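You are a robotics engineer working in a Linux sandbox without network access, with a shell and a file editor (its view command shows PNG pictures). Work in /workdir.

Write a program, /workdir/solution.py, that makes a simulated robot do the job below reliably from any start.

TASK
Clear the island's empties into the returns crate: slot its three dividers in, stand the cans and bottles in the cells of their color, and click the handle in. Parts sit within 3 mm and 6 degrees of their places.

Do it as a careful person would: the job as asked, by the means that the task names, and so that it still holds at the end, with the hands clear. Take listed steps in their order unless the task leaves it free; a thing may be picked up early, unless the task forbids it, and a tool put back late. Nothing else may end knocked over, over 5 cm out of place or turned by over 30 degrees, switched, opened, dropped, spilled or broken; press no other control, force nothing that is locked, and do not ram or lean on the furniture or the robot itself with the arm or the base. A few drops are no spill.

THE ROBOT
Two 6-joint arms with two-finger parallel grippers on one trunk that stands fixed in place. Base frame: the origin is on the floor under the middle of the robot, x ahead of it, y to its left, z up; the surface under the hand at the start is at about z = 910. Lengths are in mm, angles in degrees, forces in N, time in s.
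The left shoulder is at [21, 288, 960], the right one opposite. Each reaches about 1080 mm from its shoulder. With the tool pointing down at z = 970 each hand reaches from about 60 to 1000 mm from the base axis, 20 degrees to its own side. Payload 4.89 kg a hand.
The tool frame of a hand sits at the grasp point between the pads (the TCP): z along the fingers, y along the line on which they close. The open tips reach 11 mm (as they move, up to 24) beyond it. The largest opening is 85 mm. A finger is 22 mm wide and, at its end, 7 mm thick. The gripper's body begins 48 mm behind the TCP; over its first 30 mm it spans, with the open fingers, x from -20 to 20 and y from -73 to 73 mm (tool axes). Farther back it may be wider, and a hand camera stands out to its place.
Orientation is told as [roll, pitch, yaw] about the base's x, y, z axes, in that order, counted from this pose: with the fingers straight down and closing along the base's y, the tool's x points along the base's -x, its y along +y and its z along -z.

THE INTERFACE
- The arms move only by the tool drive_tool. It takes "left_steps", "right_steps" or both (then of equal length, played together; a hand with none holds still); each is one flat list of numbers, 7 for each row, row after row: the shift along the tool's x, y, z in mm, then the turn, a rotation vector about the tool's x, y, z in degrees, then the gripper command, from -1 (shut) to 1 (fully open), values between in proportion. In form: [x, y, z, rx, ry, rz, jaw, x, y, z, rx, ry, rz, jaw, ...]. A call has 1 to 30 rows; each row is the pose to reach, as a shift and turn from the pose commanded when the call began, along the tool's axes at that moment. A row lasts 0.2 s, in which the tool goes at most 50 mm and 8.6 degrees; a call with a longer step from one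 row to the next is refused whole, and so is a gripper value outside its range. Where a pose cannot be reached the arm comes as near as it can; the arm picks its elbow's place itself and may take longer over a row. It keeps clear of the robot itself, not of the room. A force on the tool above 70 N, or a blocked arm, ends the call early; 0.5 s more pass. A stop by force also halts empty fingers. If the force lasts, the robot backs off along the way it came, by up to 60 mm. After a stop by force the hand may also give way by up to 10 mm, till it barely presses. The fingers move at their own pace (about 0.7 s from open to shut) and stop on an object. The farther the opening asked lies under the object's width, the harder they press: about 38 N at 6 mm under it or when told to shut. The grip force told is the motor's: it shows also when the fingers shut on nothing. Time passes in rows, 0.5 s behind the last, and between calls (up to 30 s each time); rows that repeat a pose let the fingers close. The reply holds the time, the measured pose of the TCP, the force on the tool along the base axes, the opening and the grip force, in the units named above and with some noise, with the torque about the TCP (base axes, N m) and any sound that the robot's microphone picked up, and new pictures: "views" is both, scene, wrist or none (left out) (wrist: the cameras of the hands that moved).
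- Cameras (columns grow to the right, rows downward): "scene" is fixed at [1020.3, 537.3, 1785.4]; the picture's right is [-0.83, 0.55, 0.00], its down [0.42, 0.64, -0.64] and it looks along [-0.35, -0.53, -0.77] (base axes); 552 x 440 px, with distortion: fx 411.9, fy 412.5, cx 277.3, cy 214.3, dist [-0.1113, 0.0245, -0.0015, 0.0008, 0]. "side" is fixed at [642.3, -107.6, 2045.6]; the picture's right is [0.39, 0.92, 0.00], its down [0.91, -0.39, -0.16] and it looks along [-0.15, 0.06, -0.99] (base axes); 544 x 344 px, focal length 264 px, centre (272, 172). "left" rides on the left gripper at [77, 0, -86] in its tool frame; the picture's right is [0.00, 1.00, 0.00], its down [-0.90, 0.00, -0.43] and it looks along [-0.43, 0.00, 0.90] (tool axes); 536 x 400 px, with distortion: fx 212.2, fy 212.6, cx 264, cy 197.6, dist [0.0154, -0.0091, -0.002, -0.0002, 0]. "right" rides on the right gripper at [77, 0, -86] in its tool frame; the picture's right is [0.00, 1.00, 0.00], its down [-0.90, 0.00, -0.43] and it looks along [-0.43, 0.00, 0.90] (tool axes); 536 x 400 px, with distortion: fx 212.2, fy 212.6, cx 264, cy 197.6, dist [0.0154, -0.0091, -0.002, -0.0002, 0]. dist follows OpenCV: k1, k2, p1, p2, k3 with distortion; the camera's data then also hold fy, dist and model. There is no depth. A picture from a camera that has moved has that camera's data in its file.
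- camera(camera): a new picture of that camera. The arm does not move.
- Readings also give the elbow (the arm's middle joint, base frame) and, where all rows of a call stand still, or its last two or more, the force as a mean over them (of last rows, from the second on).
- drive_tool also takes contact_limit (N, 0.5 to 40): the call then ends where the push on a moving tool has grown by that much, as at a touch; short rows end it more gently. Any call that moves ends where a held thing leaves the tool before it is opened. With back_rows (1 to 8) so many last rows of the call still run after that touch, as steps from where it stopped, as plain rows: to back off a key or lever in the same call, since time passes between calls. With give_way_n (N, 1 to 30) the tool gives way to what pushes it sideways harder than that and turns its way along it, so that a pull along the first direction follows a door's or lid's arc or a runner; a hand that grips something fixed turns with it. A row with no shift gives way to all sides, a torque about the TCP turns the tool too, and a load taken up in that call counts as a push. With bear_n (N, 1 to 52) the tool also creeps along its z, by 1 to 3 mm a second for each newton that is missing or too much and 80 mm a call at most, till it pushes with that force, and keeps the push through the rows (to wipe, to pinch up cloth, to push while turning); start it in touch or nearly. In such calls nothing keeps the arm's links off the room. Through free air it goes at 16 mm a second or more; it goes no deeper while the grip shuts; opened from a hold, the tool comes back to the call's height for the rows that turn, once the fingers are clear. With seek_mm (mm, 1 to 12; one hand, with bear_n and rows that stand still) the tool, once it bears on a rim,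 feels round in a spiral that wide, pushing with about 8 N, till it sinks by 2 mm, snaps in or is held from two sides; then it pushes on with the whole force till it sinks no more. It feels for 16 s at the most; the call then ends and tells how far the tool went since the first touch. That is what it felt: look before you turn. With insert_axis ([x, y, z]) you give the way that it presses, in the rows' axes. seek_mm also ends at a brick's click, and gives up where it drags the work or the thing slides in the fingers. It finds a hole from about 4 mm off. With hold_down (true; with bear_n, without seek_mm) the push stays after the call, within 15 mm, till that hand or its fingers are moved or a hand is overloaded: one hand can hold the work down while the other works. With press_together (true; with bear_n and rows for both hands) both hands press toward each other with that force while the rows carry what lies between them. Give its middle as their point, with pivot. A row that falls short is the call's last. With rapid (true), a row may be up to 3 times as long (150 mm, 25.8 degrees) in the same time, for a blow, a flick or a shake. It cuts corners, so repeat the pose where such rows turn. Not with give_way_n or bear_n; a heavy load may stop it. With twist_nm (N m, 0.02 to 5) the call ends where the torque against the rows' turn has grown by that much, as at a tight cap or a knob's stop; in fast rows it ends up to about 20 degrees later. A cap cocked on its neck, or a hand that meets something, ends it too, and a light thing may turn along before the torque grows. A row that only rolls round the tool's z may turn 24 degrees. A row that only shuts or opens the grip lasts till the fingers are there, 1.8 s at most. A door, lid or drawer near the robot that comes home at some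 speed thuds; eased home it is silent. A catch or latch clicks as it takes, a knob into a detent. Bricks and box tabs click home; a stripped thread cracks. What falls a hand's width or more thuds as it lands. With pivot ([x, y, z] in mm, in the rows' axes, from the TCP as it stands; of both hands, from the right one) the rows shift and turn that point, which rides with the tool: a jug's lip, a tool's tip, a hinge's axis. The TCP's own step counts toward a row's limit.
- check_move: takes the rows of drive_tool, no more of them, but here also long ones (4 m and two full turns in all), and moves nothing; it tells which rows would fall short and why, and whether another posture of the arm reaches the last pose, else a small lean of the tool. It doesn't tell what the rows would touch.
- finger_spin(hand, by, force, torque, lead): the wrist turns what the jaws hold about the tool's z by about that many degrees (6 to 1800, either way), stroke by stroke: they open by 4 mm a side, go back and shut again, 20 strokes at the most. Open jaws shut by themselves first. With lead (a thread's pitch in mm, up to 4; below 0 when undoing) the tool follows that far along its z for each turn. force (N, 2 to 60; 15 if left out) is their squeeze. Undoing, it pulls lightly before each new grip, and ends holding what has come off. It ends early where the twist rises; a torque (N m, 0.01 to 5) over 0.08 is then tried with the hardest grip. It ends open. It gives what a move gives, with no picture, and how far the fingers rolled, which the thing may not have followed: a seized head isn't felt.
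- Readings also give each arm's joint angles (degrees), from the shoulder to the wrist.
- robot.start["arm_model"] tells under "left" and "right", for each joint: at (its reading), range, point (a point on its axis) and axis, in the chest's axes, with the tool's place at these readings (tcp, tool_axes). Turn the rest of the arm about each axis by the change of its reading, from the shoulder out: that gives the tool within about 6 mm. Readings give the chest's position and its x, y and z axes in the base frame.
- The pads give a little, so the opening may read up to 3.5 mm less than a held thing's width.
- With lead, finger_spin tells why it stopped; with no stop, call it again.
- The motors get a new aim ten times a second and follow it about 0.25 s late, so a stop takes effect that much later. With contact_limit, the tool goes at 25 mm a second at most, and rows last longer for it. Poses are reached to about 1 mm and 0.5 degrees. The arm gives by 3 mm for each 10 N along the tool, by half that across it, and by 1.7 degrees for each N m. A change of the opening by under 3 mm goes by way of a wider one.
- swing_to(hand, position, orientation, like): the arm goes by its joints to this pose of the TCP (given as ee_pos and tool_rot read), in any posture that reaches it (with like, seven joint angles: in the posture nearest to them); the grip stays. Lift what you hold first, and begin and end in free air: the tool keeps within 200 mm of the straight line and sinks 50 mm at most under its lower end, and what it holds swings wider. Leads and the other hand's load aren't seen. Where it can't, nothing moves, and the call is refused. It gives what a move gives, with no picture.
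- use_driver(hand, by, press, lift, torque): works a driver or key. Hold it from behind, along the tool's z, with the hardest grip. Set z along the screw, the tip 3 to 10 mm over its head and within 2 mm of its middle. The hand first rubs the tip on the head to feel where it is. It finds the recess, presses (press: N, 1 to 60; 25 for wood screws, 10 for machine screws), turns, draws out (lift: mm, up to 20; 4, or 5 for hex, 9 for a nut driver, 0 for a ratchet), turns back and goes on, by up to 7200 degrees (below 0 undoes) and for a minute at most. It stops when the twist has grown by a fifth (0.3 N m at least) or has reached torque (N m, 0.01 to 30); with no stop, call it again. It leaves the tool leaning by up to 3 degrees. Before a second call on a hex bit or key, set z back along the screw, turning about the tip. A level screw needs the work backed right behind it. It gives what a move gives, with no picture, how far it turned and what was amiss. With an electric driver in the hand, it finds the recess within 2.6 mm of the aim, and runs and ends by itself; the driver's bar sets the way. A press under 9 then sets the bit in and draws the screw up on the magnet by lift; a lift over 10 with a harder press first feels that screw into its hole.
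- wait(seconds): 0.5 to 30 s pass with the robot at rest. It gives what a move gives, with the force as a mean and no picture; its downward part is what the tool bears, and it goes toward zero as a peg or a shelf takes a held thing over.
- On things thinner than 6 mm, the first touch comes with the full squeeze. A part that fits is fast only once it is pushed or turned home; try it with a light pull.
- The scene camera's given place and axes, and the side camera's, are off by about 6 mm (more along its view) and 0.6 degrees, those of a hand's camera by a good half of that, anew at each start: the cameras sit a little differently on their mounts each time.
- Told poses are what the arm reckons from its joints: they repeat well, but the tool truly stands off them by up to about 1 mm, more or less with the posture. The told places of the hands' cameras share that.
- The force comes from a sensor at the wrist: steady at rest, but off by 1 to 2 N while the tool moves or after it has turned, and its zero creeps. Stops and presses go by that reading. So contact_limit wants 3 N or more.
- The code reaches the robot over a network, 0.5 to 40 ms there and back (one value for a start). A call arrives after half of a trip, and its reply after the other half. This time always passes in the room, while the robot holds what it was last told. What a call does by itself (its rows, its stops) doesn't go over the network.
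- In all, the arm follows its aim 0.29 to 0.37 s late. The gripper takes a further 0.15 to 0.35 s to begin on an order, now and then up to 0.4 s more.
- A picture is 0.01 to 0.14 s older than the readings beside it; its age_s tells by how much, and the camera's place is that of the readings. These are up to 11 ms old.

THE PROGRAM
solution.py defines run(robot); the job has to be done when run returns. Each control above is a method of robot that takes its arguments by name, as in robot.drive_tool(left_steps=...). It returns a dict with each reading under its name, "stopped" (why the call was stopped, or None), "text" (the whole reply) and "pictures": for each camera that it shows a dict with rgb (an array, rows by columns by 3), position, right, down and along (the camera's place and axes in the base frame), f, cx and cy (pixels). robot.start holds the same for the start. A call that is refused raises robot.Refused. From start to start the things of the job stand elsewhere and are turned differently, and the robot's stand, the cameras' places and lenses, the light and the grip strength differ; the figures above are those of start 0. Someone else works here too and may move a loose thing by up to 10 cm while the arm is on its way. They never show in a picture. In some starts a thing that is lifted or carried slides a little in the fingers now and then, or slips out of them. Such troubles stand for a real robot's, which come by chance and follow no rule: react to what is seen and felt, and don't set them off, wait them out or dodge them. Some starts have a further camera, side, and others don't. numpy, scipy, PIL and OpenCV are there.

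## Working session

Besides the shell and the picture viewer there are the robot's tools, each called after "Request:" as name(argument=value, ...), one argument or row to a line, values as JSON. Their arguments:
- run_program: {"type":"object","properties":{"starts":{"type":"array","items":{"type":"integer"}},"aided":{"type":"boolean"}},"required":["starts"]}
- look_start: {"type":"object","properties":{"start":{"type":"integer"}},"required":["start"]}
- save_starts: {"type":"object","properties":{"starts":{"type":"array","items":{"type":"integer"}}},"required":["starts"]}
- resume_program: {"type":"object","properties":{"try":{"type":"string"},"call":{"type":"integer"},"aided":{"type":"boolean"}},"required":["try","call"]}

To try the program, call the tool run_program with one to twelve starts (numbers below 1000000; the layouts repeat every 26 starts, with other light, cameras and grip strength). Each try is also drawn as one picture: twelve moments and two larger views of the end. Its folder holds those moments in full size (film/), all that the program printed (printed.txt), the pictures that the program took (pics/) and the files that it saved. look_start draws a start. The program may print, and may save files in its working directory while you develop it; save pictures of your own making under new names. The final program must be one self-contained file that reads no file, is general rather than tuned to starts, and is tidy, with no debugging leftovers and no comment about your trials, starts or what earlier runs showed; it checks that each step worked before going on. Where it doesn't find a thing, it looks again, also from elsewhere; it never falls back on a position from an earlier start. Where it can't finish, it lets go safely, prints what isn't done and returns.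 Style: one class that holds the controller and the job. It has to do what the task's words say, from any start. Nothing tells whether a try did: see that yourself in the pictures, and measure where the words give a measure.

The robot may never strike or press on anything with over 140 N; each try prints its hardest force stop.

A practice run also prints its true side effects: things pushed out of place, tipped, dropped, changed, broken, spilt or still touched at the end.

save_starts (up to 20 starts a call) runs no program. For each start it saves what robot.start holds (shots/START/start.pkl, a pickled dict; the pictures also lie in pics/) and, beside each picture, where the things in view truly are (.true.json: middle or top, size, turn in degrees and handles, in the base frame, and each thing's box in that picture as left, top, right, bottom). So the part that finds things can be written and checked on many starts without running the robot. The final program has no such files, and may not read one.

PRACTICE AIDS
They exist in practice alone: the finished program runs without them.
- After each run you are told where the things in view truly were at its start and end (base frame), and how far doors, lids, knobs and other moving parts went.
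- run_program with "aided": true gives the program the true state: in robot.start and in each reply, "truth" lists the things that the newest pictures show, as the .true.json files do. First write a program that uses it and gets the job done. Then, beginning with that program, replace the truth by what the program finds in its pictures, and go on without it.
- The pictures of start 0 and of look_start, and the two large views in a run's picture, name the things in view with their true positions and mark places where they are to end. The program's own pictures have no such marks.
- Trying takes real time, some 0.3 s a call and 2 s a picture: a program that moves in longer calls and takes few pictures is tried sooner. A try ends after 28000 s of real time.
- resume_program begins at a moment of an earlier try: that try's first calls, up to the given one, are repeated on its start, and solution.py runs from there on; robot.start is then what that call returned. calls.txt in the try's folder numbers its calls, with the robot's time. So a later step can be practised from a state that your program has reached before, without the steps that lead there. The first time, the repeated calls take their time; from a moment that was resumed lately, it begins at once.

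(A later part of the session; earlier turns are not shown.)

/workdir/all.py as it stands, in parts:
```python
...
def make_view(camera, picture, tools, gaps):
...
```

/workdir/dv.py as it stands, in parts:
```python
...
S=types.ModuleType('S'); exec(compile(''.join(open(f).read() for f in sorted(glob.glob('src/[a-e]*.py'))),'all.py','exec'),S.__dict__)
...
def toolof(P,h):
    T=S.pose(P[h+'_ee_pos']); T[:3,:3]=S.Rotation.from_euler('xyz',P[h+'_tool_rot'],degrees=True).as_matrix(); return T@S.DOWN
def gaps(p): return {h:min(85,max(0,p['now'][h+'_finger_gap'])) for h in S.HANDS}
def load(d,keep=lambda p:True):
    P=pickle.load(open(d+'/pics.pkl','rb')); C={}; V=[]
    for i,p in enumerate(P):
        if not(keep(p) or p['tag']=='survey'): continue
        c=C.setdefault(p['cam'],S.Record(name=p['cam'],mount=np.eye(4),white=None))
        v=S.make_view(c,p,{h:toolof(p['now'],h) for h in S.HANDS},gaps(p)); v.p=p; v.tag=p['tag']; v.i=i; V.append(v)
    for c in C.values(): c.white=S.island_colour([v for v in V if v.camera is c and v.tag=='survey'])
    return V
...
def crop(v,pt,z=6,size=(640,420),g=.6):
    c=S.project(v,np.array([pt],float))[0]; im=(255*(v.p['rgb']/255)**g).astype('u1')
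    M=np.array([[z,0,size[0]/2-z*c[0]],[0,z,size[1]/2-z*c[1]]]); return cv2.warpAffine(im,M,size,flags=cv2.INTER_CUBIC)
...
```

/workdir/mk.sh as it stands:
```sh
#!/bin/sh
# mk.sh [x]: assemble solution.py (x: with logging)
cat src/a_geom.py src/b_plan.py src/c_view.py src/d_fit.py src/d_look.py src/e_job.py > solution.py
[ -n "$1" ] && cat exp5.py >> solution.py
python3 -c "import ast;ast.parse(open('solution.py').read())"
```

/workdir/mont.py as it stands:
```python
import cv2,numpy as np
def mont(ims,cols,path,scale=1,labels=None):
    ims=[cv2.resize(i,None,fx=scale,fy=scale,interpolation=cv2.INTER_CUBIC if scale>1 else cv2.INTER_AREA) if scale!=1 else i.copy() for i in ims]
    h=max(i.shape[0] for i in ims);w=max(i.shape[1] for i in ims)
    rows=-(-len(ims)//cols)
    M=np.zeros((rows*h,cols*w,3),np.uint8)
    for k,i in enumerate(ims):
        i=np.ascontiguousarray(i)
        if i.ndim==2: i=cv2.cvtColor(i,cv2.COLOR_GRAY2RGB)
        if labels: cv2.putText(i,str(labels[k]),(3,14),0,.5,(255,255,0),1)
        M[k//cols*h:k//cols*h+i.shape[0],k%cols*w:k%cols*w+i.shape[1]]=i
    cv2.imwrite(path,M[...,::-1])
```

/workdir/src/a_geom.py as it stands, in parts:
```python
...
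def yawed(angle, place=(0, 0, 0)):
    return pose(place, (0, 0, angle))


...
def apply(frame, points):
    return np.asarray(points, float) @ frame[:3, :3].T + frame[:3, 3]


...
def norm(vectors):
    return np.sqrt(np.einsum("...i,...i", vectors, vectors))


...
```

```bash
cd /workdir && cat src/c_view.py src/d_fit.py src/d_look.py
```

```text
# --------------------------------------------------------------------------------- pictures

STUFFS = ("red", "green", "blue", "wood", "brown", "clear", "top")
GLOSS = {"red": 0.9, "green": 0.9}


def eye_of(view):
    """The camera's pose, with what has been learnt about its mount."""
    return view.told @ view.camera.mount


def project(view, points):
    """The pixels of points; those behind the camera come out far off the picture."""
    eye = eye_of(view)
    local = (points - eye[:3, 3]) @ eye[:3, :3]
    depth = np.maximum(local[..., 2], 1e-3)
    x, y = np.clip(local[..., 0] / depth, -9, 9), np.clip(local[..., 1] / depth, -9, 9)
    k1, k2, p1, p2, k3 = view.distortion
    square = np.minimum(x * x + y * y, 3.0)
    scale = 1 + square * (k1 + square * (k2 + square * k3)) + 2 * (p1 * y + p2 * x)
    return np.stack([x * scale + p2 * square, y * scale + p1 * square], -1) * view.focal + view.centre


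def sample(image, pixels, interpolation=cv2.INTER_LINEAR):
    """The image's values at these pixels, zero outside it."""
    flat = pixels.reshape(-1, 2).astype(np.float32)
    padded = np.resize(flat, (len(flat) // 512 + 1, 512, 2))
    values = cv2.remap(image, padded, None, interpolation).reshape(-1, *image.shape[2:])
    return values[:len(flat)].reshape(pixels.shape[:-1] + image.shape[2:])


def blot(view, shapes):
    """A mask that is 0 over each of these convex clouds of points and 1 elsewhere."""
    mask, eye = np.ones(view.rgb.shape[:2], np.float32), eye_of(view)
    for points in shapes:
        points = points[unit(points - eye[:3, 3]) @ eye[:3, 2] > 0.3]
        if len(points):
            cv2.fillConvexPoly(mask, cv2.convexHull(project(view, points).round().astype(np.int32)), 0)
    return mask


def robot_mask(view, tools, gaps):
    """1 where the picture shows the room, 0 where it may show the robot."""
    ball = unit(np.array(list(product((-1, 0, 1), repeat=3))))
    mask = blot(view, [sphere[:3] + sphere[3] * ball for hand in HANDS if hand != view.camera.name
                       for sphere in robot_spheres(hand, tools[hand], gaps[hand])])
    if view.camera.name in HANDS:
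        own = [*hand_spheres(gaps[view.camera.name])[0],
               *np.linspace((15, -75, -64, 10), (15, 75, -64, 10), 31)]
        fingers = blot(view, [apply(view.tool, s[:3] + (s[3] + 3.5) * ball) for s in own])
        mask *= np.minimum.accumulate(fingers)
    return mask


def edge_image(view, kind):
    """The picture as it best shows the edges of such a thing: a shiny can shows by hue."""
    return view.rgb - GLOSS.get(kind, 0.0) * view.rgb.mean(2, keepdims=True)


def grain_of(image):
    """The direction of the edge at each pixel, as a vector at twice its angle; short if it is faint."""
    x, y = (cv2.Sobel(image, -1, k, 1 - k) / 8 for k in (1, 0))
    xx, yy, xy = (x * x).sum(2), (y * y).sum(2), (x * y).sum(2)
    return np.dstack([xx - yy, 2 * xy]) / (xx + yy + 2 + 3 * np.median(xx + yy))[..., None]


def make_view(camera, picture, tools, gaps):
    told = pose(picture["position"])
    axes = np.transpose([picture["right"], picture["down"], picture["along"]])
    told[:3, :3] = Rotation.from_matrix(axes).as_matrix()
    view = Record(camera=camera, told=told, tool=tools.get(camera.name),
                  rgb=cv2.GaussianBlur(np.asarray(picture["rgb"], np.float32), (0, 0), 0.8),
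                  centre=(picture["cx"] - 0.5, picture["cy"] - 0.5),
                  focal=(picture["f"], picture.get("fy", picture["f"])),
                  distortion=picture.get("dist", np.zeros(5)))
    view.free = robot_mask(view, tools, gaps)
    return view


def island_colour(views):
    """The colour in which one camera shows the island's top: the commonest light one there."""
    points = np.array(list(product(range(340, 1080, 10), range(-330, 500, 10), [TABLE])))
    colours = np.concatenate([sample(v.rgb, project(v, points))[sample(v.free, project(v, points)) == 1]
                              for v in views])
    low, high = np.percentile(colours.sum(1), (50, 85))
    return np.median(colours[(colours.sum(1) >= low) & (colours.sum(1) <= high)], 0)


def ramp(values, none, full):
    return np.clip((values - none) / (full - none), 0, 1)


def tones_of(view):
    """The picture's colours against that of the island's top, as logarithms."""
    return np.log((view.rgb + 6) / (view.camera.white + 6))


def stuffs(view):
    """How much each pixel looks like each of STUFFS."""
    red, green, blue = tones_of(view).transpose(2, 0, 1)
    light, warm, cool = (red + green + blue) / 3, red - green, blue - green
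    grey = ramp(np.hypot(warm, cool), 0.2, 0.1) * ramp(light, -1.1, -0.8)
    tint = cv2.GaussianBlur(cool - warm / 2, (0, 0), 1)
    local_tint = cv2.medianBlur(np.uint8(255 * ramp(tint, -0.25, 0.25)), 71) / 510 - 0.25
    top = np.maximum(grey * ramp(np.abs(tint), 0.1, 0.06), ramp(view.rgb.min(2), 215, 240))
    return np.float32(np.dstack([
        ramp(warm, 0.3, 0.5) * ramp(cool, -0.4, -0.2),
        ramp(warm, 0.02, -0.08) * ramp(cool, -0.15, -0.3),
        ramp(warm, -0.1, -0.25) * ramp(cool, 0.15, 0.3),
        ramp(np.abs(warm - 0.2), 0.2, 0.1) * ramp(np.abs(cool + 0.4), 0.3, 0.2),
        ramp(light, -0.35, -0.6) * ramp(np.abs(warm - 0.2), 0.24, 0.14) * ramp(cool, -0.3, -0.18),
        grey * ramp(tint - local_tint, 0.015, 0.05) * ramp(light, 0.25, 0.0),
        cv2.morphologyEx(top, cv2.MORPH_OPEN, np.ones((5, 5)))]))


# ------------------------------------------------------------------------ measuring by edges

SURE = 0.33                              # the edge score from which a thing counts as seen
PLAY = {kind: (24, 24, 0, 0, 0, 0) if kind in ROUND else (16, 10, 0, 0, 0, 5) for kind in SKIN}
FALLEN_PLAY = (6, 4, 4, 4, 2, 3)
MOUNT_PLAY = (4, 4, 6, 0.5, 0.5, 0.5)
CAN = [lathe((32.7, -48), (33, 42), (31.5, 50), (27.6, 61.5)), lathe((27.3, 56.5), (27.6, 61.5))]
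ROUNDS = {  # convex parts that show by their outline
    "crate": [lathe((23.7, FLOOR)) + (x, s * PITCH / 2, 0) for x in COLUMN.values() for s in (-1, 1)],
    "bottle": [lathe((32, -89), (32, -10), (31.5, 40), (30.5, 53), (27.5, 64)),
               lathe((15.3, 92), (15, 104)), lathe((15, 104))],
    "red": CAN, "green": CAN,
}
NOTCHES = {
    "crate": [box((s * 120, 0, POST - 10), (4, 6.5, 10)) for s in (-1, 1)],
    "long": [box((s * PITCH / 2, 0, 15.5), (3, 2.5, 15.5)) for s in (-1, 1)],
    "short": [box((0, 0, -15.5), (3, 2.5, 15.5))],
}
CORNERS = np.array(list(product((-1, 1), repeat=3)))
BOX_EDGES = np.array([(a, b) for a, b in combinations(CORNERS, 2) if norm(a - b) == 2])


def outline(points, eye):
    """The outline of a convex cloud of points as the eye sees it, in straight pieces."""
    sights = unit(points - eye)
    flat = sights @ np.linalg.svd(sights, full_matrices=False)[2][1:].T
    rim = points[cv2.convexHull(np.float32(1000 * flat), returnPoints=False).ravel()]
    return np.stack([rim, np.roll(rim, 1, 0)], 1)


def contour(thing, view, things):
    """Short strokes along the thing's edges that the view can show, as pairs of points in its frame."""
    eye = eye_of(view)[:3, 3]
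    own_eye = apply(inverse(thing.pose), eye)
    boxes = [] if thing.kind in ROUND else thing.solids + NOTCHES.get(thing.kind, [])
    edges = np.concatenate([solid.centre + solid.half * BOX_EDGES for solid in boxes]
                           + [outline(points, own_eye) for points in ROUNDS.get(thing.kind, [])])
    lengths = view.focal[0] * norm(unit(edges[:, 0] - own_eye) - unit(edges[:, 1] - own_eye))
    strokes = np.array([a + np.outer((k + 0.5, k + 0.6), b - a) / count
                        for (a, b), count in zip(edges, (lengths / 3 + 0.8).astype(int))
                        for k in range(count)])
    points = apply(thing.pose, strokes[:, 0])
    covered = hidden(eye, points, without(things, thing), 2.5)
    return strokes[~covered & ~hidden(eye, points, [thing] if boxes else [])]


def in_picture(view, strokes):
    """The pixels of strokes and their normals there."""
    pixels = project(view, strokes)
    return pixels[..., 0, :], unit(pixels[..., 1, :] - pixels[..., 0, :])[..., ::-1] * (1, -1)


def nearest_edges(thing, view, strokes, reach):
    """Finds the picture's edge beside each stroke, so many pixels off at the most."""
    pixels, normals = in_picture(view, apply(thing.pose, strokes))
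    steps = np.arange(-reach - 1, reach + 1.1, 0.5)
    across = pixels[:, None] + normals[:, None] * steps[:, None]
    clear = sample(view.free, across).min(1) == 1
    along, image = normals[:, None, ::-1] * (1, -1), edge_image(view, thing.kind)
    colours = sum(sample(image, across + k * along, cv2.INTER_CUBIC) for k in (-1.2, 0, 1.2)) / 3
    slopes = norm(colours[:, 2:] - colours[:, :-2])
    before, here, after = slopes[:, :-2], slopes[:, 1:-1], slopes[:, 2:]
    offsets = steps[2:-2] + 0.25 * (after - before) / np.maximum(2 * here - before - after, 1e-6)
    strengths = here / (here + 6) * (here > np.maximum(before, after))
    best = np.arange(len(strokes)), (strengths * np.exp(-0.5 * (steps[2:-2] / reach) ** 2)).argmax(1)
    offsets = np.clip(offsets[best], -reach, reach)
    return Record(view=view, points=strokes[clear, 0], normals=normals[clear], offsets=offsets[clear],
                  pixels=(pixels + normals * offsets[:, None])[clear], weights=strengths[best][clear])


def refine(thing, views, things, play, cameras=(), reaches=(3, 2, 1.5)):
    """Moves the thing, and the mounts of these cameras, till its edges lie on those in the pictures.

    `play` tells how far it may be off along and about its axes. Gives the share of edges that agree.
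    """
    contours = [contour(thing, view, things) for view in views]
    start, scales = thing.pose, np.array([play] + [MOUNT_PLAY] * len(cameras), float)

    def misses(numbers):
        changes = [pose(row[:3], row[3:]) for row in numbers.reshape(-1, 6) * scales]
        thing.pose = start @ changes[0]
        for camera, change in zip(cameras, changes[1:]):
            camera.mount = change
        return np.concatenate([((project(m.view, apply(thing.pose, m.points)) - m.pixels)
                                * m.normals).sum(1) for m in matches])

    numbers, nudges = np.zeros(scales.size), 0.01 * np.eye(scales.size)
    for reach in reaches:
        matches = [nearest_edges(thing, v, c, reach) for v, c in zip(views, contours)]
        weights = np.concatenate([m.weights for m in matches])
        slopes = 100 * (np.array([misses(numbers + nudge) for nudge in nudges]) - misses(numbers))
        for _ in range(5):
            errors = misses(numbers)
            pulls = slopes * weights ** 2 / (1 + (3 * errors / reach) ** 2)
            numbers -= np.linalg.solve(pulls @ slopes.T + np.eye(scales.size), pulls @ errors + numbers)
        errors = misses(numbers)
    return (weights * np.exp(-errors ** 2)).sum() / (len(errors) + 5)


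def edge_scores(thing, views, things, frames, blur=0.1):
    """For each pose of the thing, how well the pictures' edges run along its own; 0 by chance."""
    total, count = 0.0, 20.0
    for view in views:
        strokes = contour(thing, view, things)
        strokes = strokes[::len(strokes) * len(frames) // 150000 + 1]
        turns = frames[:, None, :3, :3].transpose(0, 1, 3, 2)
        pixels, normals = in_picture(view, strokes @ turns + frames[:, None, None, :3, 3])
        grain = grain_of(edge_image(view, thing.kind)) * view.free[..., None]
        grain = sample(cv2.GaussianBlur(grain, (0, 0), blur), pixels)
        x, y = normals[..., 0], normals[..., 1]
        total += (grain[..., 0] * (x * x - y * y) + grain[..., 1] * 2 * x * y).sum(1)
        count += (3 * sample(view.free, pixels).sum(1) + len(strokes)) / 4
    return total / count


def search(thing, views, things, play):
    """Moves the thing to the best fit within its play along and about its axes; gives the score.

    Few edges tell the place of a slim thing along its length, so that gets a finer second look.
    """
    for steps in ((2, 2, 2, 4, 2, 1.5), (0.5, 99, 99, 99, 99, 99)):
        grid = product(*(step * np.arange(-(p // step), p // step + 1) for p, step in zip(play, steps)))
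        frames = thing.pose @ np.array([pose(row[:3], row[3:]) for row in grid])
        thing.pose = frames[edge_scores(thing, views, things, frames).argmax()]
        refine(thing, views, things, np.minimum(play, 3), reaches=(1.5 + steps[0], 2, 1.5))
    return edge_scores(thing, views, things, thing.pose[None])[0]


def track(thing, views, things, play, creep=(2, 2, 0, 0, 0, 1)):
    """Like search, but the thing keeps close to its pose unless another fits clearly better."""
    rival = make_thing(thing.kind, thing.pose)
    rival_score = search(rival, views, without(things, thing), play)
    score = search(thing, views, things, np.minimum(play, creep))
    if rival_score > max(score + 0.08, SURE):
        thing.pose, score = rival.pose, rival_score
    return score


# ----------------------------------------------------------------- finding things by colour

CELL = 5.0
GRID = np.stack(np.meshgrid(np.arange(100, 1300, CELL), np.arange(-700, 1100, CELL), TABLE,
                            indexing="ij"), -1)[:, :, 0]
LEVELS = (8, 35, 65, 95, 125, 155, 190, 230, 270, 310)
RESTS = (("long", (0, 46, 39)), ("short", (0, 11, 39)), ("short", (0, -24, 39)),
         ("handle", (0, -57, 17)))       # where the slotted block can hold what
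RACK = SOLIDS["block"] + [box(place, SOLIDS[kind][0].half) for kind, place in RESTS[:3]]


def probes(weight, stuff, levels, places):
    """Where round a thing a stuff has to show (or, with a negative weight, must not)."""
    pairs = list(product(levels, places))
    return [(weight / len(pairs), STUFFS.index(stuff), LEVELS.index(z), place[:2]) for z, place in pairs]


CORE, AROUND = lathe((15, 0))[::9], lathe((50, 0))[::4]
BAR = list(product(range(-125, 126, 25), [0]))
BESIDE = [*product(range(-120, 121, 60), (-22, 22)), *product((-160, -145, 145, 160), [0])]
PATTERNS = {
    "crate": [probe for colour, x in zip(STUFFS, COLUMN.values()) for s in (-1, 1)
              for probe in probes(1 / 6, colour, [8], CORE + (x, s * PITCH / 2, 0))],
    "block": probes(0.5, "wood", (35, 65), product((-60, 0, 60), (46, 11, -24)))
    + probes(0.3, "wood", (35, 65), product((-105, -90, 90, 105), [46]))
    + probes(0.2, "wood", [8], product((-65, 0, 65), (-58, 58)))
    + probes(-0.4, "wood", (35, 65), product((-100, 100), (-40, -24, 0)))
    + probes(-0.4, "wood", [65], product((-100, -50, 0, 50, 100), (-50, 70))),
    "bottle": probes(1, "clear", LEVELS[1:6], CORE) + probes(-0.7, "clear", (125, 155), AROUND),
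    "handle": probes(0.5, "brown", [8], BAR) + probes(-0.6, "top", [8], BAR)
    + probes(-0.5, "brown", [8], BESIDE) + probes(0.5, "top", [8], BESIDE),
    **{colour: probes(0.8, colour, (35, 65), CORE) + probes(-0.5, colour, [65], AROUND)
       + probes(-1, "top", (8, 65, 95, 125), 1.5 * CORE)
       for colour in ("red", "green")},
}


def scan(views, things, levels=LEVELS, measure=stuffs):
    """For each stuff, level and place, the share of the views that show that stuff there.

    A view doesn't count where it shows the robot, one of the things, or the room beyond the island.
    """
    total, count = 0.0, 0.2
    for view in views:
        known = [apply(t.pose, skin(s)) for t in things if t.kind in SKIN for s in t.solids]
        counts = view.free * blot(view, known)
        for island in (t for t in things if t.kind == "island"):
            top = island.solids[0].half * np.mgrid[0.03:1.98:30j, 0.01:2:90j, 0:1].reshape(3, -1).T
            counts *= 1 - blot(view, [apply(island.pose, top)])
        counts = cv2.erode(counts, np.ones((5, 5)))
        pixels = project(view, GRID + np.multiply.outer(levels, UP)[:, None, None])
        total += sample(measure(view) * counts[..., None], pixels)
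        count += sample(counts, pixels)
    return Record(shares=np.moveaxis(total, -1, 0) / count, count=count)


def find_island(views):
    """The island, by the near and the right edge of its top."""
    top = scan(views, [], [0]).shares[STUFFS.index("top"), 0] > 0.5
    ahead, left = ((share > 0.6 * share.max()).argmax() for share in (top.mean(1), top.mean(0)))
    return make_thing("island", pose(GRID[ahead, left] - (CELL, CELL, 0)))


def likely_poses(kind, found, count):
    """The poses at which the colours of a scan are most like those of such a thing."""
    headings = [0] if kind in ROUND else range(0, 180 if kind == "handle" else 360, 4)
    scores = np.zeros((len(headings), *GRID.shape[:2]), np.float32)
    for score, heading in zip(scores, headings):
        for weight, stuff, level, place in PATTERNS[kind]:
            cells = np.round(yawed(heading)[:2, :2] @ place / CELL).astype(int)
            score += weight * np.roll(found.shares[stuff, level], -cells, (0, 1))
    best, poses = scores.max(0), []
    while len(poses) < count and best.max() > 0.12:
        i, j = np.unravel_index(best.argmax(), best.shape)
        poses.append(yawed(headings[scores[:, i, j].argmax()], GRID[i, j] + FOOT[kind] * UP))
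        best[norm(GRID - GRID[i, j]) < 50] = 0
    return poses


def upright_poses(kind, found, things, count):
    """Where such a thing may stand: by the colours of a scan, and in the slotted block."""
    rests = [block.pose @ pose(place) @ pose((x, 0, 0)) for block in things if block.kind == "block"
             for held, place in RESTS if held == kind for x in (0, -30, 30)]
    return rests + (likely_poses(kind, found, count) if kind in PATTERNS else [])


def find_clutter(views, things):
    """Whatever stands on the island besides the things.

    Hardly a view shows the island's top through it, and on its surface the views agree in colour.
    """
    def measure(view):
        tones = tones_of(view).clip(-2.5, 0.2)
        return np.float32(np.dstack([tones, norm(tones) ** 2, stuffs(view)[..., STUFFS.index("top")]]))

    levels = np.arange(15, 316, 15)
    found = scan(views, things, levels, measure)
    *tones, square, top = found.shares * found.count / np.maximum(found.count - 0.2, 0.1)
    filled = ndimage.uniform_filter(np.float32((top < 0.2) & (found.count > 1.5)), (1, 5, 5)) > 0.5
    hull = levels[filled[1:].sum(0)] * filled[1:].any(0)
    discord = (square - np.square(tones).sum(0)) * found.count / np.maximum(found.count - 1.2, 0.5)
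    discord = np.moveaxis(ndimage.uniform_filter(discord, (1, 7, 7)), 0, -1) + 9 * (levels > hull[..., None])
    surface = (levels * (discord < 1.3 * discord.min(-1, keepdims=True) + 0.05)).max(-1)
    heights = (hull > 0) * (np.maximum(surface, hull / 2) + 12)
    for level in range(5, 70, 15):
        heights[clearances(GRID + level * UP, 0.0, [t for t in things if t.kind in SKIN]) < 12] = 0
    return make_thing("clutter", pose(GRID[0, 0]), [relief(heights[::2, ::2])])


def best_views(thing, views):
    """The few views that show the most of the thing."""
    def size(view):
        seen = sample(view.free, project(view, apply(thing.pose, SKIN[thing.kind]))).mean()
        return seen ** 2 * view.focal[0] / max(apart(view.told, thing.pose)[0], 400)

    return sorted(views, key=size, reverse=True)[:4]


def confirm(kind, frames, views, things, count):
    """Of things of this kind near these poses, the best few whose edges really show."""
    tried = [make_thing(kind, frame, RACK if kind == "block" else None) for frame in frames]
    scores = [search(thing, best_views(thing, views), things, PLAY[kind]) for thing in tried]
    found = []
    for k in np.argsort(scores)[::-1]:
        others = [t for t in things + found if t.kind in SKIN and t.kind != "block"]
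        if scores[k] > SURE and clearances(tried[k].pose[None, :3, 3], 0.0, others)[0] > 5:
            found.append(make_thing(kind, tried[k].pose))
    return found[:count]


def unexplained(view, things):
    """The view with the edges of these things blanked out."""
    free = view.free.copy()
    for thing in (t for t in things if t.kind in SKIN):
        for pixel in project(view, apply(thing.pose, contour(thing, view, things)[:, 0])):
            cv2.circle(free, pixel.round().astype(int), 1, 0, 2)
    return Record(**{**vars(view), "free": free})


def tossed(kind, found, random, count):
    """Random poses of a fallen thing: those of many that lie most within stuff of its colour."""
    stuff = {"long": "wood", "short": "wood", "handle": "brown", "bottle": "clear"}.get(kind, kind)
    shares, half = found.shares[STUFFS.index(stuff)], SOLIDS[kind][0].half
    odds = shares.max(0).ravel().astype(float) ** 4 + 1e-9
    frames = np.tile(np.eye(4), (10 * count, 1, 1))
    angles = random.normal(0, (22, 10, 0), (len(frames), 3)) * random.uniform(0, 1.4, (len(frames), 1))
    angles[:, 0] += 90 * (kind != "handle")
    angles[:, 2] = random.uniform(0, 360, len(frames))
    frames[:, :3, :3] = Rotation.from_euler("xyz", angles, degrees=True).as_matrix()
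    frames[:, :3, 3] = random.choice(GRID.reshape(-1, 3), len(frames), p=odds / odds.sum())
    frames[:, 2, 3] += np.abs(frames[:, 2, :3]) @ half + random.normal(0, 25, len(frames)).clip(0)
    fit = 0.0
    for point in (*(0.8 * half * CORNERS), *(0.3 * half * CORNERS[::7])):
        x, y, z = ((frames @ [*point, 1])[:, :3] - GRID[0, 0]).T
        fit += ndimage.map_coordinates(shares, (z / 15, x / CELL, y / CELL), order=1).clip(0, 0.6)
    return frames[np.argsort(fit)[-count:]]


def distinct_best(frames, scores, count):
    """The best poses, but only one of those that are much alike."""
    order = np.argsort(-scores)
    marks = np.c_[frames[order, :2, 3] // 16, np.abs(frames[order, 0, 0]) // 0.25]
    return frames[order[np.sort(np.unique(marks, axis=0, return_index=True)[1])[:count]]]


def fit_fallen(thing, views, things):
    """Fits a thing that may lie anyhow, with the right side up; gives the score."""
    turns = [pose(turn=(angle, 0, 0)) for angle in (0, 90 if thing.kind == "handle" else 180)]
    refine(thing, views, things, FALLEN_PLAY, reaches=(5, 4, 3, 2))
    rivals = [make_thing(thing.kind, thing.pose @ turn) for turn in turns]
    scores = [refine(rival, views, without(things, thing), FALLEN_PLAY) for rival in rivals]
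    thing.pose, thing.fallen = rivals[np.argmax(scores)].pose, True
    if thing.kind == "handle" and lean_of(thing.pose) > 90:
        thing.pose = thing.pose @ pose(turn=(180, 0, 0))
    return edge_scores(thing, views, things, thing.pose[None])[0]


def fallen_guesses(kind, views, things):
    """Things of this kind, lying anyhow, where the views show such edges; the likeliest first."""
    random, views = np.random.default_rng(len(views)), [unexplained(view, things) for view in views]
    standing = [t for t in things if t.kind not in ("block", "crate")]
    frames = tossed(kind, scan(views, standing, np.arange(0, 121, 15)), random, 60000)
    model = make_thing(kind, frames[-1])
    for blur, count in ((4, 400), (3, 200), (3, 100), (2, 50), (2, 30), (1, 20), (1, 10)):
        scores = [edge_scores(model, views, [], part, blur)
                  for part in np.array_split(frames, len(frames) // 3000)]
        best = distinct_best(frames, np.concatenate(scores), count)
        nudges = random.normal(0, blur * np.array([1.5, 1, 1, 1.5, 0.7, 0.7]), (12000 // count, 6))
        frames = np.concatenate([best] + [best @ pose(nudge[:3], nudge[3:]) for nudge in nudges])
    upright = upright_poses(kind, scan(views, things), things, 3)
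    guesses = [make_thing(kind, frame) for frame in (*best, *upright)]
    scores = [fit_fallen(guess, best_views(guess, views), things) for guess in guesses]
    return [guesses[k] for k in np.argsort(scores)[::-1][:3] if scores[k] > 0.6 * SURE]


def align(view, crate, things):
    """Corrects the place of a fixed camera by where it shows the crate."""
    shown = make_thing("crate", crate.pose)
    if search(shown, [view], without(things, crate), (24, 24, 0, 0, 0, 2)) > SURE:
        view.camera.mount = inverse(view.told) @ crate.pose @ inverse(shown.pose) @ eye_of(view)
```

```bash
cd /workdir && cat exp5.py exp6.py dv.py ev.sh ed.py; tail -30 solution.py; ls runs | tail -30
```

```text
import pickle,time,traceback
np.set_printoptions(suppress=True,precision=1,linewidth=200)
KIND={'returns crate':'crate','long divider':'long','short divider':'short','handle bar':'handle','empty water bottle':'bottle','soda can':'can','slotted block':'block'}
_mv=make_view
def make_view(camera,picture,tools,gap):
    v=_mv(camera,picture,tools,gap); v.picture=picture; return v
class X(CratePacker):
    pics=[]; tag='survey'; cur=None; truth=[]
    def say(s,*a): print(f"t{s.readings['t']:.0f}",*a)
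    def drive(s,h,poses,**k):
        st=super().drive(h,poses,**k); r=s.readings
        if st or r.get('heard') or 'leant' in r['text'] or 'out of reach' in r['text']:
            s.say(f"   {h[0]} {s.tag} EVENT",st and ('touch' if 'as much as was asked' in st else st[:90]),r.get('heard'),'LEANT'*('leant' in r['text']),'REACH'*('out of reach' in r['text']),'err',s.tool(h)[:3,3]-poses[-1][:3,3],'at',s.tool(h)[:3,3],'F',r[h+'_ft_force'],'gap',r[h+'_finger_gap'],r[h+'_finger_force'])
        return st
    def snap(s,c):
        v=super().snap(c); p=dict(v.picture); s.truth=s.readings.get('truth') or []
        p.update(cam=c,truth=s.truth,tag=s.tag,now={k:x for k,x in s.readings.items() if k not in('pictures','truth','text')},mount=v.camera.mount,
            cur=s.cur and ([i for i,t in enumerate(s.things) if t is s.cur]+[None])[0],hold=s.hold and s.hold.pose,world=[(t.kind,t.pose.copy(),t.seat) for t in s.things])
        s.pics.append(p); v.n=len(s.pics)-1; return v
    def off(s,th):
        C=[t for t in s.truth if KIND.get(t['name'])==('can' if th.kind in CANS else th.kind)]
        if not C: return ''
        t=min(C,key=lambda t:norm(t['centre']-th.pose[:3,3])); c=np.array(t['centre'])
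        if th.kind in('crate','block'): c[2]=910
        new=yawed(t['yaw'] if th.kind not in ROUND else yaw_of(th.pose),c)
        d=inverse(th.pose)@new; bad=norm(d[:3,3])>3.2 or abs(t['tilt']-lean_of(th.pose))>2.5
        return f"{th.kind} off {d[:3,3]} {wrap(yaw_of(new)-yaw_of(th.pose),180):.1f} tilt {t['tilt']}/{lean_of(th.pose):.0f}"+' !!!!'*bool(bad)
    def score(s,th,v): return '%.2f #%d'%(edge_scores(th,[v],without(s.things,*UNSEEN),th.pose[None])[0],v.n)
    def calibrate(s,h,V):
        s.tag='cal'; s.cur=s.crate; r=super().calibrate(h,V); m=s.cameras[h].mount; s.say('cal',h,m[:3,3],turn_of(m),s.off(s.crate),[s.score(s.crate,v) for v in r]); return r
    def take_stock(s,V,*a):
        super().take_stock(V,*a); s.say('stock',' '.join('%s(%d,%d)'%(t.kind[:3],*t.pose[:2,3]) for t in s.things))
        s.pics[-1]['clutter']=np.float16(s.things[-1].solids[0].distances)
    def look_again(s,*a): s.tag='again'; s.say('AGAIN',*a); super().look_again(*a)
    def hunt(s,k,V):
        s.tag='hunt'; n=len(s.things); r=super().hunt(k,V); th=s.things[-1]
        s.say('HUNT',k,len(r),len(s.things)>n and (s.off(th),th.pose[:3,3],[s.score(th,v) for v in th.views])); return r
    def measure(s,th,v):
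        b=th.pose; ok=super().measure(th,v); s.say('  ',s.tag,ok,s.score(th,v),'moved %.1f'%apart(b,th.pose)[0],s.off(th)); return ok
    def inspect(s,t,h): s.tag='inspect'; s.cur=t; super().inspect(t,h)
    def take(s,p):
        s.say('TAKE',p.thing.kind,p.hand,'tilt',round(np.degrees(np.arcsin(p.grip.pose[0,2]))),'x %.0f'%p.grip.pose[0,3],'cant',p.grip.cant,'cost %.0f'%p.cost,'seat',hasattr(p,'goal') and p.goal.seat,'cpu %.0f'%time.process_time()); s.tag='near'; s.cur=p.thing; super().take(p); s.tag='hover'
    def close_on(s,h,k,w):
        ok=super().close_on(h,k,w); s.tag='shut'; s.say('   grip',s.gap(h),s.readings[h+'_finger_force'],ok); return ok
    def gauge(s):
        s.tag='gauge'; b=s.hold.pose; super().gauge(); d=inverse(b)@s.hold.pose; s.say('   GAUGE',d[:3,3],turn_of(d),s.off(s.hold.thing),'#%d'%(len(s.pics)-1)); s.tag='hover'
    def check_crate(s,V):
        b=s.crate.pose; ok=super().check_crate(V); s.say('   crate',ok,s.score(s.crate,V[-1]),'moved %.1f'%apart(b,s.crate.pose)[0],s.off(s.crate),s.off(s.hold.thing) if s.hold else ''); return ok
    def click_in(s,h):
        s.tag='click'; ok=super().click_in(h); s.say('   click',ok,s.readings[h+'_ft_force']); return ok
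    def check_seated(s,t,h,g):
        s.tag='done'
        try: super().check_seated(t,h,g)
        finally: s.say('   DONE',t.seat,'mis %.1f'%misplacement(t,s.crate.pose@seats(t.kind)[g]),s.off(t))
def run(robot):
    x=X(robot)
    try: x.run()
    except Exception as e: print('EXC',traceback.format_exc())
    finally: pickle.dump(x.pics,open('pics.pkl','wb')); print('END t',x.readings['t'],'cpu %.0f'%time.process_time(),'\n'*3000)
# practice only: lets things fall on purpose, to test the recovery
class Y(X):
    def __init__(s,r):
        super().__init__(r); s.rng=np.random.default_rng(int(r.start['pictures']['left']['rgb'].sum())); s.todo=list(DROPS(s.rng)); s.left=None
    def take(s,p):
        super().take(p); s.left=None
        if p.thing.kind in s.todo: s.todo.remove(p.thing.kind); s.left=int(s.rng.integers(4,22))
    def line_up(s,g):
        r=super().line_up(g)
        if s.left is not None: s.drop(s.hold.hand); s.check_hold()
        return r
    def drop(s,h):
        s.left=None; o=s.opening[h]; s.say('DROP',s.hold.thing.kind,s.hold.thing.pose[:3,3]); s.set_jaws(h,min(85,s.hold.grip.width+8)); s.set_jaws(h,o)
    def drive(s,h,P,**k):
        if s.left is not None and s.hold:
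            if len(P)>=s.left:
                super().drive(h,P[:s.left],**k); s.drop(h); return 'dropped'
            s.left-=len(P)
        return super().drive(h,P,**k)
X=Y
# dev: load recorded pictures as views
import types,glob,pickle,sys,os,time
import numpy as np,cv2
from mont import mont
np.set_printoptions(suppress=True,precision=2,linewidth=220)
S=types.ModuleType('S'); exec(compile(''.join(open(f).read() for f in sorted(glob.glob('src/[a-e]*.py'))),'all.py','exec'),S.__dict__)
open('all.py','w').write(''.join(open(f).read() for f in sorted(glob.glob('src/[a-e]*.py'))))
RUNS=[d for d in sorted(glob.glob('runs/00[89]_*')) if os.path.getsize(d+'/pics.pkl')>12e6]
KIND={'returns crate':'crate','long divider':'long','short divider':'short','handle bar':'handle','empty water bottle':'bottle','soda can':'can','slotted block':'block'}
def toolof(P,h):
    T=S.pose(P[h+'_ee_pos']); T[:3,:3]=S.Rotation.from_euler('xyz',P[h+'_tool_rot'],degrees=True).as_matrix(); return T@S.DOWN
def gaps(p): return {h:min(85,max(0,p['now'][h+'_finger_gap'])) for h in S.HANDS}
def load(d,keep=lambda p:True):
    P=pickle.load(open(d+'/pics.pkl','rb')); C={}; V=[]
    for i,p in enumerate(P):
        if not(keep(p) or p['tag']=='survey'): continue
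        c=C.setdefault(p['cam'],S.Record(name=p['cam'],mount=np.eye(4),white=None))
        v=S.make_view(c,p,{h:toolof(p['now'],h) for h in S.HANDS},gaps(p)); v.p=p; v.tag=p['tag']; v.i=i; V.append(v)
    for c in C.values(): c.white=S.island_colour([v for v in V if v.camera is c and v.tag=='survey'])
    return V
def truth0(V):
    "things at the start"
    T=max((v.p['truth'] for v in V[:12]),key=len); W=[]; n=0
    for t in T:
        k=KIND.get(t['name']); c=np.array(t['centre'])
        if k=='can': k='red' if n<2 else 'green'; n+=1
        if k=='crate': c[2]=910
        if k and k!='block': W.append(S.make_thing(k,S.yawed(t['yaw'],c)))
        if k=='long': W.append(S.make_thing('block',W[-1].pose@S.pose((0,-46,-39))))
        if t['name']=='apple': W.append(S.make_thing('apple',S.pose(c),[S.drum(39,-34,34)]))
        if t['name']=='chip bag': W.append(S.make_thing('bag',S.yawed(-14,c),[S.box((0,0,0),(85,110,40))]))
    return W
def show(v,g=.7): return (255*(v.rgb/255)**g).astype('u1')
def calib(V,W):
    c=W[0]; p00=c.pose; U=[v for v in V if v.tag=='cal']; t=[t for t in U[0].p['truth'] if t['name']=='returns crate'][0]
    p0=S.yawed(t['yaw'],(*t['centre'][:2],910)); same=S.apart(p0,p00)[0]<2
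    for h in S.HANDS:
        c.pose=p0; U=[v for v in V[4:] if v.camera.name==h and (v.tag=='cal' or same and v.tag=='survey')]
        S.refine(c,U,W,(10,10,0,0,0,4),[U[0].camera],(8,6,4,3,2,1.5)); U[0].camera.off=c.pose[:3,3]-p0[:3,3]
    c.pose=p0
def world(v,W):
    "the job's world at this picture, and the current thing"
    R=[S.make_thing(k,p) if k in S.SOLIDS else None for k,p,s in v.p['world']]
    for t,(k,p,s) in zip(R,v.p['world']):
        if t: t.seat=s
    return [t for t in R if t and t.kind!='island']+[t for t in W if t.kind in('apple','bag')],R[v.p['cur']]
def vec(T): return np.r_[T[:3,3],S.turn_of(T)]
def over(v,things,W=(),z=3,crop=None,size=None,g=.7):
    im=cv2.resize(show(v,g),None,fx=z,fy=z,interpolation=cv2.INTER_CUBIC); P=[]
    for t in things:
        p=S.project(v,S.apply(t.pose,S.contour(t,v,W)[:,0])); P.append(p)
        for u in ((p+.5)*z-.5).round().astype(int): cv2.circle(im,tuple(map(int,u)),1 if z>1 else 0,(0,255,255),-1)
    if size:
        p=np.concatenate(P); p=p[(S.sample(v.free,p)==1)] if crop is None else S.project(v,np.array([crop],float)); c=((p.min(0)+p.max(0))/2 if len(p) else np.array([268,200]))*z
        im=cv2.getRectSubPix(im,size,(int(c[0])+.5,int(c[1])+.5))
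    return im
def load2(d):
    P=pickle.load(open(d+'/pics.pkl','rb')); C={}; V=[]
    for i,p in enumerate(P):
        c=C.setdefault(p['cam'],S.Record(name=p['cam'],mount=np.eye(4),white=None)); c.mount=p['mount']
        v=S.make_view(c,p,{h:toolof(p['now'],h) for h in S.HANDS},gaps(p)); v.p=p; v.tag=p['tag']; v.i=i; V.append(v)
    for c in C.values(): c.white=S.island_colour([v for v in V if v.camera is c and v.tag=='survey'])
    return V
def crop(v,pt,z=6,size=(640,420),g=.6):
    c=S.project(v,np.array([pt],float))[0]; im=(255*(v.p['rgb']/255)**g).astype('u1')
    M=np.array([[z,0,size[0]/2-z*c[0]],[0,z,size[1]/2-z*c[1]]]); return cv2.warpAffine(im,M,size,flags=cv2.INTER_CUBIC)
def wld(v):
    R=[S.make_thing(k,p) for k,p,s in v.p['world'] if k!='clutter']
    for t,(k,p,s) in zip(R,[w for w in v.p['world'] if w[0]!='clutter']): t.seat=s
    return R
for d in runs/$1_start${3:-*}; do echo "== $d"; grep -a 'EVENT\|!!!!\|Looking\|Error\|Stopped\|Not done\|packed\|False\|DONE None\|GAUGE\|DROP\|HUNT\|AGAIN\|EXC' $d/printed.txt | grep -av 'click EVENT None snap' | cut -c1-190 | head -${2:-6}; done
class E:
    def __init__(s,n):
        import glob; s.p=glob.glob('src/%s*.py'%n)[0]; s.s=open(s.p).read()
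    def __enter__(s): return s
    def __exit__(s,t,*a):
        if not t: open(s.p,'w').write(s.s)
    def rep(s,a,b):
        assert s.s.count(a)==1,(s.s.count(a),a); s.s=s.s.replace(a,b)
    def span(s,a,b,new):
        i=s.s.index(a); j=s.s.index(b,i+1) if b else len(s.s); s.s=s.s[:i]+new+s.s[j:]
        s.tag='done'
        try: super().check_seated(t,h,g)
        finally: s.say('   DONE',t.seat,'mis %.1f'%misplacement(t,s.crate.pose@seats(t.kind)[g]),s.off(t))
def run(robot):
    x=X(robot)
    try: x.run()
    except Exception as e: print('EXC',traceback.format_exc())
    finally: pickle.dump(x.pics,open('pics.pkl','wb')); print('END t',x.readings['t'],'cpu %.0f'%time.process_time(),'\n'*3000)
# practice only: lets things fall on purpose, to test the recovery
class Y(X):
    def __init__(s,r):
        super().__init__(r); s.rng=np.random.default_rng(int(r.start['pictures']['left']['rgb'].sum())); s.todo=list(DROPS(s.rng)); s.left=None
    def take(s,p):
        super().take(p); s.left=None
        if p.thing.kind in s.todo: s.todo.remove(p.thing.kind); s.left=int(s.rng.integers(4,22))
    def line_up(s,g):
        r=super().line_up(g)
        if s.left is not None: s.drop(s.hold.hand); s.check_hold()
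        return r
    def drop(s,h):
        s.left=None; o=s.opening[h]; s.say('DROP',s.hold.thing.kind,s.hold.thing.pose[:3,3]); s.set_jaws(h,min(85,s.hold.grip.width+8)); s.set_jaws(h,o)
    def drive(s,h,P,**k):
        if s.left is not None and s.hold:
            if len(P)>=s.left:
                super().drive(h,P[:s.left],**k); s.drop(h); return 'dropped'
            s.left-=len(P)
        return super().drive(h,P,**k)
X=Y
STAGES=(('long',),('short',),('handle',))
def DROPS(r): return ['short','handle']+['long']*int(r.random()<.4)
011_start19
011_start2
011_start20
011_start22
011_start3
011_start42
011_start48
011_start68
012_start1
012_start10
012_start13
012_start15
012_start16
012_start19
012_start2
012_start22
012_start42
012_start48
012_start68
012_start8
013_start0
013_start1
013_start11
013_start12
013_start2
013_start3
013_start4
013_start5
013_start7
013_start9
```

```bash
cd /workdir && ./mk.sh && cp solution.py clean_v1.py && cp -r src src_bak2 && for s in 0 1 2 3 4 5 7 9 11 12; do echo "== $s"; grep -a 'DROP\|HUNT' runs/013_start$s/printed.txt | cut -c1-200 | head -7; done; ls -la runs/013_start*/pics.pkl | awk '{print $5/1e6,$9}'
```

```text
== 0
t214 DROP short [ 616.1  -27.3 1091.3]
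t354 HUNT short 9 False
t548 HUNT short 9 False
t690 HUNT short 6 ('short off [ 21.6 -23.5   0.4] 2.6 tilt 90/41 !!!!', array([600.9,  32.9, 928.4]), ['-0.03 #74', '0.25 #75', '0.30 #76'])
t887 HUNT short 9 False
== 1
t206 DROP short [ 591.9  -61.  1150.9]
t329 HUNT short 9 False
t473 HUNT short 3 ('short off [ 1.5 -0.8 -0.3] 0.3 tilt 90/91', array([566.5, -38.6, 912.8]), ['0.61 #51', '0.58 #52', '0.53 #53'])
t664 DROP handle [ 730.5  137.  1130.1]
t754 HUNT handle 3 ('handle off [0.2 0.9 0.1] 0.5 tilt 180/70 !!!!', array([764.3, 135.8, 918.1]), ['0.41 #76', '0.57 #77', '0.72 #78'])
t842 HUNT handle 3 ('handle off [0.7 1.1 0.3] 0.4 tilt 180/69 !!!!', array([764.2, 135.3, 917.9]), ['0.40 #87', '0.59 #88', '0.72 #89'])
t984 HUNT handle 3 ('handle off [-0.1 -1.2  0.2] 0.5 tilt 180/69 !!!!', array([764.3, 135.9, 917.9]), ['0.41 #104', '0.58 #105', '0.73 #106'])
== 2
t142 DROP long [ 566.4   20.9 1109.9]
t231 HUNT long 3 ('long off [-0.5  0.1  1. ] -0.5 tilt 95/95', array([586.9,  61.7, 960.4]), ['0.69 #26', '0.72 #27', '0.59 #28'])
t270 HUNT green 3 ('green off [ 0.1  1.6 13.5] 0.0 tilt 90/94 !!!!', array([461.8, -50.8, 941.5]), ['0.32 #29', '0.37 #30', '-0.01 #31'])
t396 DROP short [ 540.2  -35.8 1059.3]
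t527 HUNT short 9 False
t574 HUNT green 3 ('green off [0.1 3.2 3. ] 0.0 tilt 90/89 !!!!', array([471.4, -37.4, 938.8]), ['0.45 #56', '0.50 #57', '0.54 #58'])
t724 HUNT short 3 ('short off [ 0.9  0.2 -0.1] 0.4 tilt 0/0', array([535.4, -41.2, 941.1]), ['0.69 #71', '0.69 #72', '0.73 #73'])
== 3
t158 DROP long [ 580.2  -40.4 1183.5]
t247 HUNT long 3 ('long off [1.2 0.1 0.5] 0.1 tilt 92/92', array([631.9, -47. , 917.1]), ['0.66 #26', '0.62 #27', '0.65 #28'])
t315 HUNT bottle 6 ('bottle off [0.2 2.7 9.3] 0.0 tilt 90/92 !!!!', array([ 420.7, -206.7,  938.6]), ['0.13 #32', '0.31 #33', '0.42 #34'])
t462 DROP short [ 758.9 -167.4  982.7]
t599 HUNT short 9 False
t651 HUNT bottle 3 ('bottle off [-0.9  0.3  0.2] 0.0 tilt 90/90', array([ 413.7, -212.6,  940.7]), ['0.59 #59', '0.44 #60', '0.38 #61'])
t802 HUNT short 3 ('short off [ 1.1  1.1 -0.3] 0.5 tilt 0/0', array([ 759.6, -168.5,  949.3]), ['0.75 #74', '0.76 #75', '0.79 #76'])
== 4
t149 DROP long [ 667.1 -147.5 1131.2]
t234 HUNT long 3 ('long off [ 0.4 -0.3 -0.5] 0.1 tilt 90/90', array([ 671.4, -158.5,  936.3]), ['0.73 #26', '0.67 #27', '0.73 #28'])
t389 DROP short [ 728.1 -176.  1070.9]
t523 HUNT short 9 False
t680 HUNT short 3 ('short off [-1.  -0.2  0.3] -0.4 tilt 93/93', array([ 769.3, -165. ,  938.2]), ['0.74 #65', '0.79 #66', '0.75 #67'])
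t865 DROP handle [ 749.7  -36.8 1101.9]
t1032 HUNT handle 3 ('handle off [-22.1 -12.4   0.9] 0.4 tilt 11/55 !!!!', array([753.3, -58.1, 947.1]), ['0.45 #99', '0.45 #100', '0.59 #101'])
== 5
t148 DROP long [ 658.2 -173.1 1042.9]
t232 HUNT long 3 ('long off [-0.3  1.1 -0.6] 0.1 tilt 37/36', array([ 677.1, -167.4,  956.9]), ['0.76 #26', '0.59 #27', '0.55 #28'])
t385 HUNT long 3 ('long off [ 0.5  0.6 -2.1] -0.2 tilt 37/36', array([ 677.8, -168. ,  958.3]), ['0.69 #41', '0.43 #42', '0.67 #43'])
t473 DROP short [ 612.3  -82.5 1071.7]
t624 HUNT short 9 False
t767 HUNT short 3 ('short off [ 0.2 -0.9  0.3] -0.1 tilt 0/0', array([ 620.8, -115.6,  940.7]), ['0.76 #78', '0.75 #79', '0.65 #80'])
t896 DROP handle [879.3 -89.6 976.4]
== 7
t168 DROP long [ 556.3  -55.4 1178.9]
t256 HUNT long 3 ('long off [-0.1  0.1  1. ] -0.3 tilt 90/90', array([547. ,  -8.9, 912.1]), ['0.58 #26', '0.67 #27', '0.36 #28'])
t339 HUNT long 3 ('long off [0.2 0.2 0.8] -0.0 tilt 90/90', array([546.8,  -9.3, 912.2]), ['0.61 #37', '0.65 #38', '0.48 #39'])
t484 HUNT long 3 ('long off [0.1 0.1 0.7] -0.2 tilt 90/90', array([546.7,  -9. , 911.9]), ['0.62 #54', '0.67 #55', '0.37 #56'])
t627 HUNT long 3 ('long off [0.1 0.2 0.8] -0.0 tilt 90/90', array([546.7,  -9.2, 912.2]), ['0.61 #71', '0.66 #72', '0.47 #73'])
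== 9
t232 DROP short [ 707.6 -274.4 1063.6]
t316 HUNT short 3 ('short off [-0.2 -0.3 -0.6] 0.0 tilt 0/0', array([ 711.6, -284. ,  949.6]), ['0.76 #30', '0.66 #31', '0.77 #32'])
t448 DROP handle [ 823.4 -350.7  973.1]
t536 HUNT handle 3 ('handle off [ 0.  -1.  -1.2] 0.2 tilt 0/10 !!!!', array([ 823.3, -352.3,  920.3]), ['0.73 #50', '0.62 #51', '0.66 #52'])
== 11
t146 DROP long [ 681.7 -316.1  976.5]
t282 DROP short [ 601.6 -161.4 1064.1]
t363 HUNT short 3 ('short off [-0.2  1.2  0.1] 0.1 tilt 0/0', array([ 613. , -182.4,  940.8]), ['0.73 #36', '0.68 #37', '0.56 #38'])
t494 DROP handle [ 775.  -273.4 1100.3]
t577 HUNT handle 3 ('handle off [ 1.2 -3.6 -2.7] 0.2 tilt 90/34 !!!!', array([ 812.9, -256.3,  925.3]), ['0.61 #56', '0.43 #57', '0.67 #58'])
t684 HUNT handle 3 ('handle off [-0.1  3.4 -0.5] -0.1 tilt 90/73 !!!!', array([ 816.8, -255.8,  917.9]), ['0.48 #68', '0.71 #69', '0.55 #70'])
t799 HUNT handle 3 ('handle off [ 1.7 -4.4 -3.1] -0.3 tilt 90/37 !!!!', array([ 817.7, -253.8,  926.2]), ['0.58 #80', '0.44 #81', '0.67 #82'])
== 12
t226 DROP short [ 760.7 -147.1 1071.8]
t357 HUNT short 9 False
t527 HUNT short 9 False
t699 HUNT short 9 False
t856 HUNT short 9 False
t1012 HUNT short 6 ('short off [331.   67.5  54.7] 9.0 tilt 0/27 !!!!', array([686.9, 182.3, 957.9]), ['0.46 #110', '0.02 #111', '0.57 #112'])
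t1166 HUNT short 9 False
82.3972 runs/013_start0/pics.pkl
106.848 runs/013_start1/pics.pkl
270.35 runs/013_start11/pics.pkl
187.744 runs/013_start12/pics.pkl
410.743 runs/013_start2/pics.pkl
146.168 runs/013_start3/pics.pkl
167.407 runs/013_start4/pics.pkl
87.804 runs/013_start5/pics.pkl
67.4723 runs/013_start7/pics.pkl
44.9743 runs/013_start9/pics.pkl
```

```bash
cd /workdir && cat > m1.py <<'E'
from dv import *
ims=[]
for d,idx in (('runs/013_start1',(76,77,78)),('runs/013_start11',(68,69,70)),('runs/013_start9',(50,51,52))):
    P=pickle.load(open(d+'/pics.pkl','rb'))
    for i in idx:
        p=P[i]; c=S.Record(name=p['cam'],mount=p['mount'],white=None)
        v=S.make_view(c,p,{h:toolof(p['now'],h) for h in S.HANDS},gaps(p)); v.p=p
        t=[t for t in p['truth'] if t['name']=='handle bar'][0]
        if i==idx[0]: print(t)
        T=S.yawed(t['yaw'],t['centre'])
        e=min((S.apply(T,(s*115,0,0)) for s in(-1,1)),key=lambda q:S.norm(q-v.told[:3,3]))
        ims.append(crop(v,e,8,(520,380)))
    del P
cv2.imwrite('v/a.png',np.vstack([np.hstack(ims[i:i+3]) for i in (0,3,6)])[...,::-1])
E
python3 m1.py
```

```text
{'name': 'handle bar', 'centre': [764.0, 136.0, 919.0], 'size': [264.0, 22.0, 18.0], 'yaw': 93.0, 'tilt': 180, 'foot_top_z': [910.0, 928.0]}
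{'name': 'handle bar', 'centre': [818.0, -255.0, 921.0], 'size': [264.0, 22.0, 18.0], 'yaw': 117.0, 'tilt': 90, 'foot_top_z': [910.0, 932.0]}
{'name': 'handle bar', 'centre': [824.0, -352.0, 919.0], 'size': [264.0, 22.0, 18.0], 'yaw': 112.0, 'tilt': 0, 'foot_top_z': [910.0, 928.0]}
```

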